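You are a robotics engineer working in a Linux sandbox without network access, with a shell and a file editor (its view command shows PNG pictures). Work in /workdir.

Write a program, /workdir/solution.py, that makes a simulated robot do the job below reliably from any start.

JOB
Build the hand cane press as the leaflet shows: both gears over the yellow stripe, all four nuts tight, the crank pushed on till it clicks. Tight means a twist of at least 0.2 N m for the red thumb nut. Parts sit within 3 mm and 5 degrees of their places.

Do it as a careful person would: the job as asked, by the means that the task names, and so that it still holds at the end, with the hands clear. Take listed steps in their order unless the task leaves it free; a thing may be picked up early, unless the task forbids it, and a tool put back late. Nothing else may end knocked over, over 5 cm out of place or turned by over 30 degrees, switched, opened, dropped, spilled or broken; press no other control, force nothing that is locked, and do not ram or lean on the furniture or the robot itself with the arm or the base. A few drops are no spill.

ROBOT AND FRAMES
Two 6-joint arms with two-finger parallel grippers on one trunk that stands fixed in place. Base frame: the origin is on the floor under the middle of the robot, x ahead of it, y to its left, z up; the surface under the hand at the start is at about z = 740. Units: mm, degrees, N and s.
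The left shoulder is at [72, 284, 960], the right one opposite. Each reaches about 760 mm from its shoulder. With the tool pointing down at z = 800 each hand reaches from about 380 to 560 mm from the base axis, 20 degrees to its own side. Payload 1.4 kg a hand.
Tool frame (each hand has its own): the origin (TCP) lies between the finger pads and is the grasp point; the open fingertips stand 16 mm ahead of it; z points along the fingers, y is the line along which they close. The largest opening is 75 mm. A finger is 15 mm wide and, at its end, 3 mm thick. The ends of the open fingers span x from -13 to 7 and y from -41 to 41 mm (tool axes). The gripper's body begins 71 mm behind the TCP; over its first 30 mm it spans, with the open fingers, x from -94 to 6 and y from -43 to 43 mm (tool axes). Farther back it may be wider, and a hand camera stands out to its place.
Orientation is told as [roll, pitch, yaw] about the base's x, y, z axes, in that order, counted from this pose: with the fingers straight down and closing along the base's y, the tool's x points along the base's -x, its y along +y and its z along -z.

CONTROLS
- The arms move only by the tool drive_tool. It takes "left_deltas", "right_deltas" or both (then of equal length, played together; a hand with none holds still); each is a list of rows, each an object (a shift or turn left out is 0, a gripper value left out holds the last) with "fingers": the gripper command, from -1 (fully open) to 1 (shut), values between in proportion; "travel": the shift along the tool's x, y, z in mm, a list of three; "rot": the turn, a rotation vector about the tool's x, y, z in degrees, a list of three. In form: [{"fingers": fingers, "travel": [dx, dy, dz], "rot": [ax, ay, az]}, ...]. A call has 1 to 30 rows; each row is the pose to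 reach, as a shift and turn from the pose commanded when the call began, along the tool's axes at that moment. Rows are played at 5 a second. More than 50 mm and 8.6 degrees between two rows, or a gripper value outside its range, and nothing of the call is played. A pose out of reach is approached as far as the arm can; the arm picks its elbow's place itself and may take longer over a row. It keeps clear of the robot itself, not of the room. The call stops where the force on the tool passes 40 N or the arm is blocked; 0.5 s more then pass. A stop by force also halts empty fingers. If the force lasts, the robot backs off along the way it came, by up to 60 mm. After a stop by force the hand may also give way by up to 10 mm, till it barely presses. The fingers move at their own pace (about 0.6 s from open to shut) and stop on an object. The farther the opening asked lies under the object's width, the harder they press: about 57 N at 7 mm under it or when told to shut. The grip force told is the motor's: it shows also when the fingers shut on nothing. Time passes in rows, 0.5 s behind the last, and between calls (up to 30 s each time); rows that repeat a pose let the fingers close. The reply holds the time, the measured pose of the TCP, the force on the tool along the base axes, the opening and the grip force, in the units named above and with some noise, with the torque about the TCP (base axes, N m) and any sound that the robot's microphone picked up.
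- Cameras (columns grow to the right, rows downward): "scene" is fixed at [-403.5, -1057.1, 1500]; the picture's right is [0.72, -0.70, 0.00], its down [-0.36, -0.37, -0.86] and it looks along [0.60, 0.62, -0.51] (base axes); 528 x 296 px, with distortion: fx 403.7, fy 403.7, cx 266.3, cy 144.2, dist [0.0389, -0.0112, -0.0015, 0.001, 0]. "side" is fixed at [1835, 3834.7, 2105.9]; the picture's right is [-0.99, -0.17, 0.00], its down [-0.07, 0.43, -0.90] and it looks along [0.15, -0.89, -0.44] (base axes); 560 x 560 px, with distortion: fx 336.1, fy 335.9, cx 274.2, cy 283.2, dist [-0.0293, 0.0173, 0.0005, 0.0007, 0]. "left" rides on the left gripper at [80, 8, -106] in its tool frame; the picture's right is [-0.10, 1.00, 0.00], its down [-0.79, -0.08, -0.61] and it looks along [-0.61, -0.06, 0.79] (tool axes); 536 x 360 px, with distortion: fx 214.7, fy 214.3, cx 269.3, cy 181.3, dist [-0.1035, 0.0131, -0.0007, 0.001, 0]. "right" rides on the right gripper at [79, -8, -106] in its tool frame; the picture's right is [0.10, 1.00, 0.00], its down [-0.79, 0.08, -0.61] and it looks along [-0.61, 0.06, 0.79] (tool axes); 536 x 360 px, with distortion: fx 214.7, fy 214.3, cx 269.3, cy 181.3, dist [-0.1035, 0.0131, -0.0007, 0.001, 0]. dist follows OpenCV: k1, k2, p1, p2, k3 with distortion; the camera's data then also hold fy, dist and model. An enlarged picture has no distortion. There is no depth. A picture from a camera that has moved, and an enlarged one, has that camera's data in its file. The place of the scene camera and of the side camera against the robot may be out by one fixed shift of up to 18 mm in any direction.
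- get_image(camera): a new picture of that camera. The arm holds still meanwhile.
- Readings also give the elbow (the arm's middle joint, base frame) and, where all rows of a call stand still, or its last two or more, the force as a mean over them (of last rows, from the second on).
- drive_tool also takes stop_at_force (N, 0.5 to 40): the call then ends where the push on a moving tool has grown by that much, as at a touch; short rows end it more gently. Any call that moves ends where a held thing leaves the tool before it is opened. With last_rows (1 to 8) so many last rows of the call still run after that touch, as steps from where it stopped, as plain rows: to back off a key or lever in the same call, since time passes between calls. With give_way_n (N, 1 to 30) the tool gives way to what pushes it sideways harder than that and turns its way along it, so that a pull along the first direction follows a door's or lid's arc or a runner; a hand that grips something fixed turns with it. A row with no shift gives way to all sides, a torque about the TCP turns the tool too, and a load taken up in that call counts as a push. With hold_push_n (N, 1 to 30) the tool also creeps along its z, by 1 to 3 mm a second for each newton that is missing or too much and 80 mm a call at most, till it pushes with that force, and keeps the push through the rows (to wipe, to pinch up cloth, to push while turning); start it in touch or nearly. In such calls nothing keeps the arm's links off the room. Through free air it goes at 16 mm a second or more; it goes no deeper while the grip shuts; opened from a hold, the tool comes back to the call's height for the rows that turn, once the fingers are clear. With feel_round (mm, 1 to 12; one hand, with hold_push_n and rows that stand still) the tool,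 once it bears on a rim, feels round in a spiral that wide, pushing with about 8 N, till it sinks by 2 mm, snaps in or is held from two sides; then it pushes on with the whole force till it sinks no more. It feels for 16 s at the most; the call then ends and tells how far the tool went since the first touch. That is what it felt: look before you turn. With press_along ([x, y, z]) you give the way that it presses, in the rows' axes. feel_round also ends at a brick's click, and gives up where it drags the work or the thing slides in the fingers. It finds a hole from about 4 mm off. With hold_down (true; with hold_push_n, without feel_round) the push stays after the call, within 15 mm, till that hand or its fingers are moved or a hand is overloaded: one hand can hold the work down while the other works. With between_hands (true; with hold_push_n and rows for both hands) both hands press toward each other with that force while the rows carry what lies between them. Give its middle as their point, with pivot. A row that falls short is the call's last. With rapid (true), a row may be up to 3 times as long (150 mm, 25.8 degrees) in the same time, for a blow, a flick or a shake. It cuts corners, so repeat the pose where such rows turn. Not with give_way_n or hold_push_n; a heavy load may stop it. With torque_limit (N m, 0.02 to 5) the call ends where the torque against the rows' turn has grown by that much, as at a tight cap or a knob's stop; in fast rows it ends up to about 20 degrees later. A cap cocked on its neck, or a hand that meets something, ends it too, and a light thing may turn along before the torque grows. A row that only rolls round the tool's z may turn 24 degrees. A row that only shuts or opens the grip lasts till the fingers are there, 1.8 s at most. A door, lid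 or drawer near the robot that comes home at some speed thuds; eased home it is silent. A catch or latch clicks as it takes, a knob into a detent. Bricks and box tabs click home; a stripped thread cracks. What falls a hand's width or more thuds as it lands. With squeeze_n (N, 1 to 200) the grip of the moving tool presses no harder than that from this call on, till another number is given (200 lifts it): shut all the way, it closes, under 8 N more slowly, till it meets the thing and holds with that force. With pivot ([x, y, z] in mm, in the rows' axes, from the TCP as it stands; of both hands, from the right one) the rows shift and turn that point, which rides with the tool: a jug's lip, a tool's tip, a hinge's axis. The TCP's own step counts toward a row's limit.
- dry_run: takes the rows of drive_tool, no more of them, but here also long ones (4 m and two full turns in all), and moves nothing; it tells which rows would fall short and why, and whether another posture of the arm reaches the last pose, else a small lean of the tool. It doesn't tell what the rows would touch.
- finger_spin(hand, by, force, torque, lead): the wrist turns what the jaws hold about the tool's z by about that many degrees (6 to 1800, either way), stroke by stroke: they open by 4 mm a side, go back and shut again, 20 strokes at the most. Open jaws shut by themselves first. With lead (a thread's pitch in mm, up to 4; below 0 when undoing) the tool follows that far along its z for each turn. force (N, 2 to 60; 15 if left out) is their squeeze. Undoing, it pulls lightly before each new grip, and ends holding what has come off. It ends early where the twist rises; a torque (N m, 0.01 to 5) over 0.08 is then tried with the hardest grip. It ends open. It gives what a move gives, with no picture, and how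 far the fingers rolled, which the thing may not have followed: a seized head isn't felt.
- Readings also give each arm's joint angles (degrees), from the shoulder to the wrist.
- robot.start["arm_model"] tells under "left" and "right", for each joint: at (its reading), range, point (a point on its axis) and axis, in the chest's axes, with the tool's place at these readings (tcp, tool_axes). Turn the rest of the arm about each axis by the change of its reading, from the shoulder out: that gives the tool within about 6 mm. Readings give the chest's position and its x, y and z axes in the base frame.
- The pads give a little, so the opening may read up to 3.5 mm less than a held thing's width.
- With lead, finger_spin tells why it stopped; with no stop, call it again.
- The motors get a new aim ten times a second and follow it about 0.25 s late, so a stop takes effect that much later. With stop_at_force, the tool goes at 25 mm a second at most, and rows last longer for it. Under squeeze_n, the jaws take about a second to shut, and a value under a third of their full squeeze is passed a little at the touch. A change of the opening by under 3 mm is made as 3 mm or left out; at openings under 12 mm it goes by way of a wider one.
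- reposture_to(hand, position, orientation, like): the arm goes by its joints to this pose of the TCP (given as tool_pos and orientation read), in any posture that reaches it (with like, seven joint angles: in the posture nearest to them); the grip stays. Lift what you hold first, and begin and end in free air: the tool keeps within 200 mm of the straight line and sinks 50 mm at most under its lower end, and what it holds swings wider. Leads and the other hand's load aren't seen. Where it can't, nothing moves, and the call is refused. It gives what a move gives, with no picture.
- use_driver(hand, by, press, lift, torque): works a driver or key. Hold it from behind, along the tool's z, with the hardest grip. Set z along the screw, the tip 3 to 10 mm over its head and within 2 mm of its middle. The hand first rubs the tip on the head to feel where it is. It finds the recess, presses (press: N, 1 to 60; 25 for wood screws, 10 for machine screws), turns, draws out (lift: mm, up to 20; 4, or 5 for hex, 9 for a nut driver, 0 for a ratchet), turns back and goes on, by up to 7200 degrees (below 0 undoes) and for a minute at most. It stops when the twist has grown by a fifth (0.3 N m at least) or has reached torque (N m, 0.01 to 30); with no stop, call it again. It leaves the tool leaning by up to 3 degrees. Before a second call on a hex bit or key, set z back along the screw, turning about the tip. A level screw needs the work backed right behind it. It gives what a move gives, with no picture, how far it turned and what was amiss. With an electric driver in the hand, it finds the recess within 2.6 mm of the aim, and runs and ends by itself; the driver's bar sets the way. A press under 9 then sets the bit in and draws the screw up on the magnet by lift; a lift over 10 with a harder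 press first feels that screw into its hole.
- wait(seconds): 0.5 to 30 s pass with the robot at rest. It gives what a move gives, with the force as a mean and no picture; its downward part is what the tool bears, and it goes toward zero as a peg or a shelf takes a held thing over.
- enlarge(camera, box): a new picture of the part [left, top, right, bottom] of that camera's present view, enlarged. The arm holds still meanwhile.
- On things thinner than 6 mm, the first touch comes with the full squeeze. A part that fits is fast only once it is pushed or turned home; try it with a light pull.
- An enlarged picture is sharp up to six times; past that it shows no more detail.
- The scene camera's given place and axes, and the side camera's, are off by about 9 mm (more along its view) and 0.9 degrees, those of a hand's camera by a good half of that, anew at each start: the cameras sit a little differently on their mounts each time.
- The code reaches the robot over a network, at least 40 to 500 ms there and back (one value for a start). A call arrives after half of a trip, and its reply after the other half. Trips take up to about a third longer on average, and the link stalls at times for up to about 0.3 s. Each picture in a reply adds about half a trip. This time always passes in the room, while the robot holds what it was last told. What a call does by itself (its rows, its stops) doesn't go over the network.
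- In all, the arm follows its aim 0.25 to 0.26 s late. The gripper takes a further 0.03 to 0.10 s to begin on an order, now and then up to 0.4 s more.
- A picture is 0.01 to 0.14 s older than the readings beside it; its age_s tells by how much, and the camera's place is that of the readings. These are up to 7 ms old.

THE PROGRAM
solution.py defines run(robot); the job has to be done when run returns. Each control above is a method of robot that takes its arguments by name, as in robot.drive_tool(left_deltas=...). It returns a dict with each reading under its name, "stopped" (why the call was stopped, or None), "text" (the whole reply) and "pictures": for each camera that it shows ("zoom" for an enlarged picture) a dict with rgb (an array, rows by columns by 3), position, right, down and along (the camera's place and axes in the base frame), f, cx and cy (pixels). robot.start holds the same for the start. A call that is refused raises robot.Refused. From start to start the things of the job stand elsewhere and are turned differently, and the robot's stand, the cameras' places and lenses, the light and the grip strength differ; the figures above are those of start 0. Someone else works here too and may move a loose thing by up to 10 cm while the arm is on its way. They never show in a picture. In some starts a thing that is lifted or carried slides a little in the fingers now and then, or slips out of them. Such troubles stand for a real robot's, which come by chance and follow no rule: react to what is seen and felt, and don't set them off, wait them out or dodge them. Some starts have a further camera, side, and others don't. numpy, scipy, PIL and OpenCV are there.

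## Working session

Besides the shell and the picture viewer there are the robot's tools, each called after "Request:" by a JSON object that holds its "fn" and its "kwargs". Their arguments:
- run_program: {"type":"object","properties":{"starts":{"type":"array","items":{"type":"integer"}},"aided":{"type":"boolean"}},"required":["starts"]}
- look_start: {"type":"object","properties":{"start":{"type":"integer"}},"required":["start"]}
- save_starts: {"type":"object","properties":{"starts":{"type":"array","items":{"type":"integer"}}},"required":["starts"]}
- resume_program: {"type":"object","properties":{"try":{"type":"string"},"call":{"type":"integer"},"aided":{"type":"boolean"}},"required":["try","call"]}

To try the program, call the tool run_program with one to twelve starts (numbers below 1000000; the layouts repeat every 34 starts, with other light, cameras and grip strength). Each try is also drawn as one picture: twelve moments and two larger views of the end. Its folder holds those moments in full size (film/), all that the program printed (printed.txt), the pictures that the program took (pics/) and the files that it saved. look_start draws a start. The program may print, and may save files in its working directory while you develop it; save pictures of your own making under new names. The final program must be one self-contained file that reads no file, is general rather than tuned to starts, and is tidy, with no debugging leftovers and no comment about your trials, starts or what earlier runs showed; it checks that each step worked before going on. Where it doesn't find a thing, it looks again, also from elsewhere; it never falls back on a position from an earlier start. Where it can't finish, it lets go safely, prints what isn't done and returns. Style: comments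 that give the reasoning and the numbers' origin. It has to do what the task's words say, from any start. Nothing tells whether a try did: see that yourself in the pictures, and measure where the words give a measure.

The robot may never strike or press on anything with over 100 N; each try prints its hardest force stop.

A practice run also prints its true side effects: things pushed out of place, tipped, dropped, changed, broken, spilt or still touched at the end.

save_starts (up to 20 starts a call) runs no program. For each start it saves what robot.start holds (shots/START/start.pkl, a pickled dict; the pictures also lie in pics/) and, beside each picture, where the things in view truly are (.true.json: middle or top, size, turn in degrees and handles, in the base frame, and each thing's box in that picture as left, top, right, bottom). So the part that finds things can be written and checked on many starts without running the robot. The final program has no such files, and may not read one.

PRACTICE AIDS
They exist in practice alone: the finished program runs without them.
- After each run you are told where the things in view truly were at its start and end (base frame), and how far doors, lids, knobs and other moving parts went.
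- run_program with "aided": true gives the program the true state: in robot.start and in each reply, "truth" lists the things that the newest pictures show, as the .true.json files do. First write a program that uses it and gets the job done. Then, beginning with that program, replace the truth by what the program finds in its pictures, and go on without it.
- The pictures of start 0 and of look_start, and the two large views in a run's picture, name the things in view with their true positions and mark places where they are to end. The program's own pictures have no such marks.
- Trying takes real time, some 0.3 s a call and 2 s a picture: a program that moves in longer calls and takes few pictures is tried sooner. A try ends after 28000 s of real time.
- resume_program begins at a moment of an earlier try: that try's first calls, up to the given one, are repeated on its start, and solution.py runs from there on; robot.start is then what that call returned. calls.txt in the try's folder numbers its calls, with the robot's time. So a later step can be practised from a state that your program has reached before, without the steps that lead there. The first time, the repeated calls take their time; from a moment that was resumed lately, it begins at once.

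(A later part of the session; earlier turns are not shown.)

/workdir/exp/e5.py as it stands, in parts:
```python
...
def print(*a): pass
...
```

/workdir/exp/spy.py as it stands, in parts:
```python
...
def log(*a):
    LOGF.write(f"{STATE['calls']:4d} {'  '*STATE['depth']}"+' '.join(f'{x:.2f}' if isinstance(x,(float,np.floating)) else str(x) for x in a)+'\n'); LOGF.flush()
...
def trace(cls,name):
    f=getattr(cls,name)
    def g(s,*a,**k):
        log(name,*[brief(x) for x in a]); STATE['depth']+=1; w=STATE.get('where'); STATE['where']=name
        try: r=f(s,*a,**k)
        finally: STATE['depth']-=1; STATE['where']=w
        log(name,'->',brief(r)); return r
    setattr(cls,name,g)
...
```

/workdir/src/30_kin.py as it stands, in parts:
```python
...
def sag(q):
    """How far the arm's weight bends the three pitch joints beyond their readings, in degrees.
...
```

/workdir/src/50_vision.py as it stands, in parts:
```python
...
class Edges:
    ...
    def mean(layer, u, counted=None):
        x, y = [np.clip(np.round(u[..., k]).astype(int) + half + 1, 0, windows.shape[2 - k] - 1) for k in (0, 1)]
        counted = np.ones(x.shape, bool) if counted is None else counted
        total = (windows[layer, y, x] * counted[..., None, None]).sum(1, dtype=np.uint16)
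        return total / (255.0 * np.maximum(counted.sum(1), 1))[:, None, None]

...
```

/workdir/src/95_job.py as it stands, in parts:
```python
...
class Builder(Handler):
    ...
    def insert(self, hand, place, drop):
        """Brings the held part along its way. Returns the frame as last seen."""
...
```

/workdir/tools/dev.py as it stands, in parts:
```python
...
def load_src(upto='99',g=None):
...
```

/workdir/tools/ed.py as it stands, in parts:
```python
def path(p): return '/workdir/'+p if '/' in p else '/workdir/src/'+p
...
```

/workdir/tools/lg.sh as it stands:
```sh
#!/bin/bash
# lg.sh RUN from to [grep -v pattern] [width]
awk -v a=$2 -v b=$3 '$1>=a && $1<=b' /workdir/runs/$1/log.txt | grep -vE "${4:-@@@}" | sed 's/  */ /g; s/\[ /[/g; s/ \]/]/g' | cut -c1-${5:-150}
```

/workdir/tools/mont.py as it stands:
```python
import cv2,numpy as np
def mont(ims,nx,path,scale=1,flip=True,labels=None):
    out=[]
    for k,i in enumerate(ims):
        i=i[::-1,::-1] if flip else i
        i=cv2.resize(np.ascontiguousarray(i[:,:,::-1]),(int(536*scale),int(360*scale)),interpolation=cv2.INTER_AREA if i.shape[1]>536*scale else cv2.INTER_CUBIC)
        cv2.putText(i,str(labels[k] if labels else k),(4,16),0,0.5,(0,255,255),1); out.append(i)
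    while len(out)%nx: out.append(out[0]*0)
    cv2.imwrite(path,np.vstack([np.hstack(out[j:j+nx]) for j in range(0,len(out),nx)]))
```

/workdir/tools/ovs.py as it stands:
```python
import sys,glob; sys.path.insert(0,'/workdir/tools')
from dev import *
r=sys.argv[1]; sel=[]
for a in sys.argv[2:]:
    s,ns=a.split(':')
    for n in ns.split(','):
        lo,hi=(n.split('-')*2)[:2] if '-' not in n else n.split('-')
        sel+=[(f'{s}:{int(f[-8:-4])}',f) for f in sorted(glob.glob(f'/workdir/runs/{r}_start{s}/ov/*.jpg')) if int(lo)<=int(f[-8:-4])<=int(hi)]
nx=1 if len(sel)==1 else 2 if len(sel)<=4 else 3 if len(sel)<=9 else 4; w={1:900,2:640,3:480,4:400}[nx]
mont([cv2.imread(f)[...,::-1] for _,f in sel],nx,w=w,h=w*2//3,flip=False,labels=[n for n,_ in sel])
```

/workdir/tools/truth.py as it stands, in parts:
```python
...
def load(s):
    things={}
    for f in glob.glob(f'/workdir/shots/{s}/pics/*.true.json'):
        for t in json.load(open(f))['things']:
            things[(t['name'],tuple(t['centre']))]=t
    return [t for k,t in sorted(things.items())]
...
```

View /workdir/view/a.png

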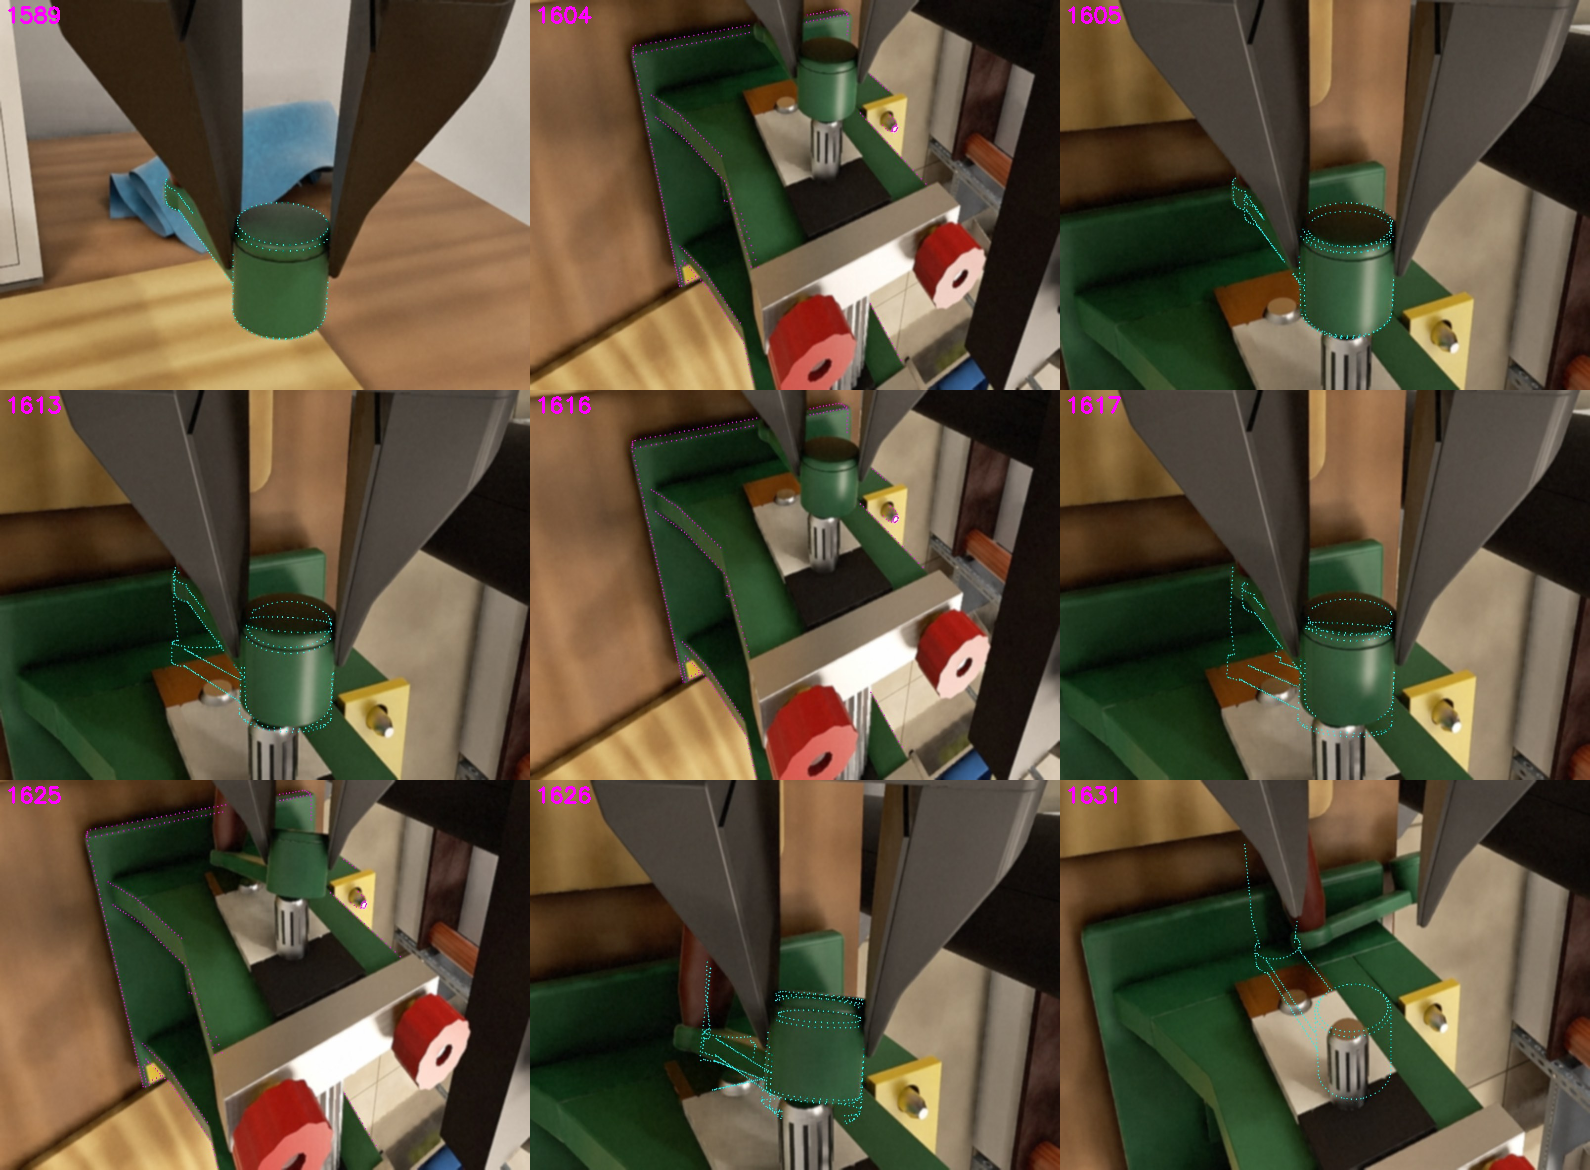

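```bash
cd /workdir && cat > /tmp/b.py <<'E'
import sys; sys.path.insert(0,'/workdir/tools')
from dev import *
load_src('60',globals())
for s in (6,7,8,11,13,14,16,18,19):
    d=f'/workdir/runs/026_start{s}'
    calls={int(l.split()[0]) for l in open(d+'/log.txt') if ' settle ' in l}
    tr=[t for t in pickle.load(open(d+'/trace.pkl','rb')) if t['call'] in calls and t['part'] not in('short roller','long roller','brass block')]
    for side in(1,-1):
        T=[t for t in tr if t['side']==side]
        q=np.array([t['q'] for t in T]); e=q-np.array([t['aim'] for t in T]); sg=sag(q)
        out=[]
        for j in(1,2,3):
            A=np.c_[np.ones(len(q)),sg[:,j]-sg[:,j].mean()]; c=np.linalg.lstsq(A,e[:,j],rcond=None)[0]
            out.append(f'j{j} m{c[0]:5.2f} k{c[1]:5.1f} sd{e[:,j].std():.2f}>{(e[:,j]-A@c).std():.2f}')
        print(s,side,len(q),*out,'others m',e[:,[0,4,5]].mean(0).round(2),'sd',e[:,[0,4,5]].std(0).round(2))
E
python3 /tmp/b.py; python3 - <<'E'
import pickle,numpy as np
np.set_printoptions(precision=2,suppress=True,linewidth=200)
for t in pickle.load(open('/workdir/runs/026_start14/trace.pkl','rb')):
    if 396<=t['call']<=410 and t['side']==1: print(t['call'],t['q']-t['aim'],t['bias'],t['j'][1:5])
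E
```

```text
6 1 19 j1 m 0.01 k  0.5 sd0.42>0.41 j2 m 0.17 k  4.2 sd0.36>0.34 j3 m 0.02 k -0.2 sd0.27>0.27 others m [ 0.06 -0.04 -0.05] sd [0.08 0.1  0.12]
6 -1 15 j1 m 0.65 k  0.3 sd0.42>0.42 j2 m-0.36 k  8.1 sd0.60>0.51 j3 m 0.32 k -1.7 sd0.45>0.39 others m [-0.04  0.07 -0.39] sd [0.09 0.34 0.13]
7 1 25 j1 m 0.10 k  3.5 sd0.41>0.36 j2 m 0.31 k  4.5 sd0.37>0.34 j3 m 0.03 k  1.4 sd0.31>0.30 others m [0.05 0.13 0.04] sd [0.07 0.08 0.12]
7 -1 30 j1 m 0.18 k -3.0 sd0.63>0.55 j2 m 0.36 k  0.5 sd0.45>0.45 j3 m-0.18 k  0.9 sd0.50>0.48 others m [0.01 0.27 0.07] sd [0.1  0.53 0.43]
8 1 16 j1 m 0.24 k  3.3 sd0.50>0.44 j2 m 0.18 k  2.7 sd0.24>0.22 j3 m 0.08 k -0.7 sd0.21>0.20 others m [-0.01  0.09  0.01] sd [0.08 0.13 0.15]
8 -1 30 j1 m-0.09 k -5.1 sd0.65>0.57 j2 m-0.11 k -0.7 sd0.38>0.37 j3 m 0.60 k  1.1 sd0.43>0.40 others m [-0.05  0.15  0.  ] sd [0.09 0.34 0.23]
11 1 26 j1 m 0.02 k -1.5 sd0.53>0.48 j2 m-0.04 k  3.6 sd0.57>0.54 j3 m 0.12 k  1.0 sd0.43>0.42 others m [-0.03  0.05 -0.01] sd [0.13 0.15 0.17]
11 -1 52 j1 m 0.79 k -5.0 sd0.43>0.42 j2 m 0.17 k -2.8 sd0.29>0.27 j3 m 0.99 k  3.8 sd0.58>0.34 others m [ 0.02 -0.02 -0.22] sd [0.11 0.14 0.18]
13 1 27 j1 m 0.29 k -0.7 sd0.26>0.26 j2 m 0.06 k  4.4 sd0.34>0.32 j3 m-0.03 k  0.4 sd0.41>0.41 others m [-0.2  -0.29 -0.14] sd [0.54 1.01 0.63]
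13 -1 44 j1 m 0.42 k -1.1 sd0.56>0.55 j2 m-0.08 k -0.7 sd0.40>0.39 j3 m 0.39 k  1.6 sd0.47>0.45 others m [ 0.03  0.34 -0.06] sd [0.14 0.44 0.27]
14 1 25 j1 m 1.28 k 11.0 sd1.13>0.74 j2 m-1.77 k-33.9 sd1.96>1.58 j3 m 0.98 k  9.0 sd1.16>0.86 others m [ 0.23 -0.3   0.64] sd [0.22 0.4  0.62]
14 -1 12 j1 m-0.14 k -1.0 sd0.48>0.47 j2 m 0.06 k  4.4 sd0.37>0.33 j3 m 0.33 k  0.0 sd0.36>0.36 others m [ 0.06 -0.02 -0.04] sd [0.11 0.24 0.18]
16 1 22 j1 m 0.09 k -0.1 sd0.55>0.55 j2 m-0.04 k  3.6 sd0.35>0.33 j3 m 0.11 k  0.0 sd0.29>0.29 others m [-0.02  0.05 -0.01] sd [0.08 0.1  0.11]
16 -1 41 j1 m 0.26 k -2.1 sd0.46>0.42 j2 m 0.21 k  0.3 sd0.29>0.29 j3 m 0.64 k  3.1 sd0.61>0.53 others m [ 0.07  0.25 -0.08] sd [0.07 0.41 0.27]
18 1 13 j1 m 0.10 k -0.2 sd0.52>0.52 j2 m 0.06 k  4.7 sd0.30>0.27 j3 m 0.10 k  0.7 sd0.29>0.29 others m [0.05 0.07 0.03] sd [0.1  0.12 0.1 ]
18 -1 29 j1 m-0.14 k -3.5 sd0.63>0.58 j2 m 0.02 k -1.9 sd0.40>0.37 j3 m 0.46 k  1.2 sd0.37>0.33 others m [-0.05  0.22 -0.1 ] sd [0.1  0.34 0.2 ]
19 1 12 j1 m 0.08 k  4.0 sd0.47>0.43 j2 m 0.28 k  6.1 sd0.25>0.19 j3 m-0.03 k -0.8 sd0.16>0.15 others m [0.05 0.09 0.03] sd [0.12 0.1  0.13]
19 -1 17 j1 m-0.03 k  0.4 sd0.65>0.64 j2 m-0.16 k  2.1 sd0.30>0.29 j3 m 0.36 k  0.8 sd0.33>0.32 others m [ 0.04 -0.09  0.05] sd [0.1  0.22 0.18]
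396 [ 0.54  0.79 -1.85  1.5  -1.04  0.22] [-0.59 -1.    0.36  0.2  -0.4  -0.22] [53.   0.  66.5 26.7]
398 [ 0.19  2.13 -2.57  1.06 -0.86  1.25] [-0.59 -1.    0.36  0.2  -0.4  -0.22] [52.9  0.  67.4 25.8]
399 [-0.03  0.84 -2.24  1.59 -1.1   0.85] [-0.59 -1.    0.36  0.2  -0.4  -0.22] [65.9  0.  53.9 26.8]
400 [ 0.41  2.21 -3.55  1.68 -0.49  1.32] [-0.59 -1.    0.36  0.2  -0.4  -0.22] [66.5  0.  53.2 26.9]
401 [ 0.4   2.23 -3.95  1.94 -0.63  1.17] [-0.52 -1.    1.   -0.55 -0.04 -0.66] [66.5  0.  53.6 26.4]
402 [ 0.41  2.31 -4.12  2.13 -0.61  1.2 ] [-0.47 -1.    1.   -1.    0.22 -0.86] [66.5  0.  53.6 26.4]
403 [ 0.61  2.62 -2.46  0.46 -0.08  1.52] [-0.47 -1.    1.   -1.    0.22 -0.86] [54.4  0.  65.7 26.4]
404 [ 0.64  0.38 -2.03  0.69  0.08  1.81] [-0.47 -1.    1.   -1.    0.22 -0.86] [54.7  0.  63.2 27. ]
406 [ 0.42  1.06 -2.71  1.39 -0.3   1.76] [-0.47 -1.    1.   -1.    0.22 -0.86] [56.   0.  63.2 26.6]
407 [-0.02  1.28 -2.95  1.37 -1.05  0.55] [-0.47 -1.    1.   -1.    0.22 -0.86] [69.3  0.  48.2 28.2]
408 [ 0.4   2.7  -4.23  2.01 -0.57  1.18] [-0.47 -1.    1.   -1.    0.22 -0.86] [69.9  0.  47.7 28.2]
409 [ 0.35  2.49 -3.98  2.21 -0.4   1.18] [-0.44 -1.    1.   -1.    0.36 -0.99] [69.7  0.  47.9 28.4]
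410 [ 0.36  2.54 -4.06  2.26 -0.34  1.27] [-0.41 -1.    1.   -1.    0.38 -1.  ] [69.7  0.  47.9 28.4]
```

```bash
cd /workdir && for s in 6 7 8 11 13 16 18 19; do grep TRUTH runs/026_start$s/log.txt | tail -4 | head -2 | awk '{printf "%s %s %s | ",$3,$4,$5}'; echo; done; for s in 6 7; do n=$(grep "MISHAP the frame" runs/026_start$s/log.txt | head -1 | awk '{print $1}'); tools/lg.sh 026_start$s $((n-5)) $n 'sight|check_hold' 130 | tail -14; echo; done
```

```text
[449.0, 91.0] -88.00 | [449.0, 91.0] -88.00 | 
[443.0, 27.0] -87.00 | [443.0, 27.0] -87.00 | 
[445.0, 41.0] -89.00 | [445.0, 42.0] -89.00 | 
[446.0, 184.0] -85.00 | [446.0, 184.0] -85.00 | 
[430.0, 42.0] -89.00 | [430.0, 42.0] -89.00 | 
[436.0, 92.0] -88.00 | [436.0, 92.0] -88.00 | 
[440.0, 40.0] -89.00 | [440.0, 40.0] -89.00 | 
[455.0, 42.0] -88.00 | [455.0, 42.0] -88.00 | 
 309 take -> (57,0)
 309 fetch -> (left,short roller>[0. 0. 73.],0.00)
 309 insert left short roller>[0. 0. 73.] 0.00
 310 !! drive_tool None head pan, tilt: [0.8, 57.2]
 310 left arch [-23.7 28.2 70. 71.7 16.9 59.7] miss [-0.3 -2. -0.1 -0.1 0.1 0.] dq [-0.2, 0.19, -0.24, 0.05, 0.13, -0.25]
 311 fit ['frame'] 0.00 14 [0. 0. 0. 0. 0. 0.]
 311 fit ['frame'] 0.16 161 [2.7 -0.7 -7.3 0.7 -0.8 0.6]
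 311 fit ['frame'] 0.08 159 [-0. 0.5 -0.2 -0.1 -0.2 0.1]
 311 fit ['frame'] 0.19 66 [-11.3 -1.6 2. -0.5 0.2 -3.1]
 311 fit ['frame'] 0.23 43 [-0.3 -0.3 -1.1 -0.1 0.2 -0.4]
 311 fit ['frame'] 0.17 96 [-0.8 -7.5 1.9 -0. 1.4 -0.2]
 311 fit ['frame'] 0.09 85 [0.5 -0.1 -0.4 -0. 0.1 -0.]
 311 MISHAP the frame is not where it was
 311 empty_hands

 346 best short roller 0.65 0.85 [-0.7 -0.4 3.2 -0.3 0.3 -0.1]
 346 take -> (57,0)
 346 fetch -> (left,short roller>[0. 0. 73.],0.00)
 346 insert left short roller>[0. 0. 73.] 0.00
 347 left arch [-34.2 39.3 52.9 75.1 15.5 52.2] miss [-0.4 -3.1 3.2 -0.4 -0. -0.1] dq [-0.22, 0.35, -1.29, 0.64, 0.28, -0.25]
 348 fit ['frame'] 0.00 19 [0. 0. 0. 0. 0. 0.]
 348 fit ['frame'] 0.16 273 [14.4 -7.2 -2.5 -1.8 -5.3 0.4]
 348 fit ['frame'] 0.10 264 [0.9 -1. -0.1 -0.5 -0.2 0.]
 348 fit ['frame'] 0.09 170 [-1.1 -3.4 -3.7 0.1 -0.3 -1.2]
 348 fit ['frame'] 0.08 197 [-0.7 -0.6 -0.9 -0.1 -0.4 0.1]
 348 fit ['frame'] 0.19 92 [6.8 -8.3 -10.7 1.9 -2.8 1.5]
 348 fit ['frame'] 0.13 91 [-0.2 -1. -0.6 0.3 -0.2 0.3]
 348 MISHAP the frame is not where it was
 348 empty_hands
```

```bash
cd /workdir && tools/lg.sh 026_start7 128 200 'sight|check_hold|empty_h|line_up [lr-]|advance [lr]|fit \[|overview|note_p|let_go' 125 | head -52
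```

```text
 128 left settle [432.1 69.6 786.9] miss [-2.1 0.5 0.5 -0.2 0.1 0.] F [-1. 0.9 -1.1] open 57.50
 128 HELD line_up [-0.6 -2. 42.6] [-0.1 -0.2 0.] F [-1. 0.9 -1.1]
 129 left glide [432. 69.6 779.9] miss [2.1 -1.5 3.3 -0.2 -0.7 -0.1] F [-0.5 -0.6 0.5] open 57.50
 130 left rattle [432. 69.6 779.9] miss [-1. 0.8 -0.7 0.3 0. 0.1] F [-6.9 3.7 -0.1] open 57.50
 131 left glide [432. 69.5 772.9] miss [0.7 -0.8 2.4 -0.2 -0. -0.1] F [2.8 -3. 0.] open 57.50
 131 advance -> True
 131 insert -> T[433.5 24.6 739.4]
 131 HELD insert [0.8 0.6 30.6] [0. -0.2 -0.1] F [2.8 -3. 0.]
 131 bed left pan>[0. 0. 28.] T[433.5 24.6 739.4]
 132 bed -> None
 134 left grip 65.80 -> 65.50 0.0 moved [0.1 0.1 -0. -0. 0. -0.]
 136 put_in -> (left,pan>[0. 0. 28.])
 136 check_place left pan>[0. 0. 28.]
 138 best pan 0.79 0.37 [-2.3 1.6 0. 0.3 -0.2 -0.1]
 138 check_place -> None
 138 fit_one -> None
 138 TRUTH [443.0, 27.0] -87.00 juice[0,-2,28]y-1t0 black[130,-84,21]y-83t0
 138 CHECKPOINT s0_0 call 138 t 233.70 cpu 32.22 rss 355 00:06:22
 138 fit_one (strainer>[0. 0. 28.4])
 138 put_in (strainer>[0. 0. 28.4])
 138 fetch (strainer>[0. 0. 28.4])
 138 take strainer@[465.8 239.2 758.7] 1 .
 139 left arch [-9. 27.4 104.2 28.3 -3. -8.] miss [0.2 -1.9 1.6 0.4 -0.4 -0.2] dq [-0.46, -0.28, 0.07, -0.09, -0.5, -0.08]
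 139 inspect left strainer@[465.8 239.2 758.7]
 141 best strainer 0.84 1.00 [3.7 -0.3 -3.2 -0.4 0.8 -0.6]
 141 inspect -> True
 142 left glide [462.1 236.9 832.8] miss [-1.7 -1.2 1.1 -0.1 0.2 -0.] F [-6.2 1.2 0.1] open 60.00
 143 left glide [462.1 236.5 772.8] miss [1.8 -0.6 2.4 0.1 0. 0.1] F [0. -0.3 2.4] open 60.00
 144 left settle [462.1 236.5 772.8] miss [0.2 -0.1 0.8 0.1 0. -0.1] F [3. -0.7 -2.] open 60.00
 145 left grip 0 -> 0.00 41.6 moved [0. 0.3 -0.1 -0.1 0. 0.1]
 146 left grip 60.00 -> 60.30 0.0 moved [-0.5 0.3 0.2 0.2 0.1 -0.]
 147 left glide [461.8 237.3 833.7] miss [0.9 0.7 2.5 0. 0. 0.2] F [-0.9 -1.3 -2.6] open 60.30
 147 take -> None
 147 take strainer@[465.7 236.3 759.] 1 .
 148 left arch [-9. 28. 103.1 29.5 -2.3 -7.7] miss [1.6 -2.6 2.1 -0.3 -0.3 -0.8] dq [-0.21, -0.09, -0.33, 0.04, 0.39, 0.46]
 148 inspect left strainer@[465.7 236.3 759.]
 150 best strainer 0.41 1.00 [-19.1 -15.4 1. -0.2 -0.3 0.1]
 150 recognise strainer 0.34
 150 best strainer 0.49 1.00 [-0.6 -0.1 0.6 -0.7 0.1 -0.8]
 150 search [465.7 236.3 759.]
 151 left arch [-9.4 21.3 84.6 63.3 2. 10.4] miss [-0.9 -1.1 3.9 0.1 -0.5 -0.1] dq [-0.26, -0.63, -0.02, 0.2, -0.17, -0.13]
 152 found strainer [482.8 285. 755.5] up [0. 0. 1.]
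 152 search -> True
 152 inspect -> False
 152 take -> None
 152 take strainer@[482.8 285. 758.6] 1 .
 153 left arch [-2.1 30.2 99.7 30.3 -0.6 -1.7] miss [1. 1.4 1.5 0.4 -0.2 0.1] dq [0.04, -0.1, -0.19, 0.1, -0.38, 0.03]
 153 inspect left strainer@[482.8 285. 758.6]
 154 best strainer 0.86 1.00 [1.9 0.7 -2.9 -0.1 0. -0.3]
 154 inspect -> True
 155 left glide [478. 289.4 833.] miss [1.4 -0.2 1.3 0.1 -0.1 -0.1] F [0.4 -0.1 1.2] open 60.00
 156 left glide [478. 289.3 773.] miss [0.2 0.3 2.6 0.2 -0.1 -0.1] F [0.9 -0.7 2.1] open 60.00
```

```bash
cd /workdir && tools/lg.sh 026_start6 330 372 'sight|check_hold|empty_h|line_up [lr-]|advance [lr]|overview|note_p|let_go|glide|settle|inspect|head pan' 125 | head -24; python3 tools/ovs.py 026 6:311,349-358 7:348 | head -3
```

```text
 330 left arch [11.1 41.9 80.4 42. 18.6 86.8] miss [3.6 -0.7 4. -0. -0.7 -0.3] dq [-0.1, -0.04, -0.7, 0.15, 0.19, 0.14]
 331 best short roller 0.88 0.68 [-4.1 -0.9 0.3 0.6 0.2 -0.3]
 335 left grip 0 -> 48.90 53.7 moved [-1.1 -0.5 0.6 -0.1 0.4 -0.]
 337 best short roller 0.81 0.92 [0.3 0.1 -0.5 -1.2 -0.6 -0.1]
 337 take -> (57,0)
 337 fetch -> (left,short roller>[0. 0. 73.],0.00)
 337 insert left short roller>[0. 0. 73.] 0.00
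 338 left arch [-23.9 29.4 67.7 73.9 16.5 60.] miss [0.7 -1.6 -2.2 -0. 0.2 -0.] dq [-0.12, 0.42, -0.14, -0.17, 0.09, -0.1]
 339 fit ['frame'] 0.67 38 [2.2 -1.8 2.4 -0.3 -0.4 0.2]
 340 best short roller 0.80 0.91 [-0.1 0.1 0.1 0. -0. -0.]
 342 fit ['frame'] 0.72 110 [-1.7 1. -0.4 -0.5 0.4 0.]
 343 best short roller 0.76 0.91 [0.1 0. -0.2 0.2 0. 0.]
 343 best short roller 0.75 0.90 [0.3 2.2 4.6 0.4 -0.2 0.4]
 343 best short roller 0.39 0.86 [0.2 -1.5 0.1 -1.2 -0.3 0.5]
 343 best short roller 0.62 0.81 [0.1 2. 1.2 0.9 -0.3 -0.]
 343 best short roller 0.58 0.95 [0.5 1.2 -2.7 2.1 0.1 0.5]
 343 best short roller 0.76 0.91 [0.1 -0.1 -0.3 0.1 -0. 0.]
 343 best short roller 0.64 0.78 [0. 1.1 2.7 0.2 0.4 0.1]
 346 HELD line_up [-2.2 -1.7 186.2] [-0.3 0.1 0.1] F [3.8 -1.5 -3.8]
 354 advance -> True
 355 fit ['frame'] 0.64 360 [-3.5 -0.8 -0.8 -0. 0.1 -0.3]
 356 best short roller 0.78 0.76 [0. 0.2 0.4 0.1 0.2 0.2]
 359 fit ['frame'] 0.64 361 [0.8 0.7 1. -0.1 -0.1 -0.1]
 360 best short roller 0.76 0.76 [0. 0. 0.2 -0.2 0.2 -0.]
```

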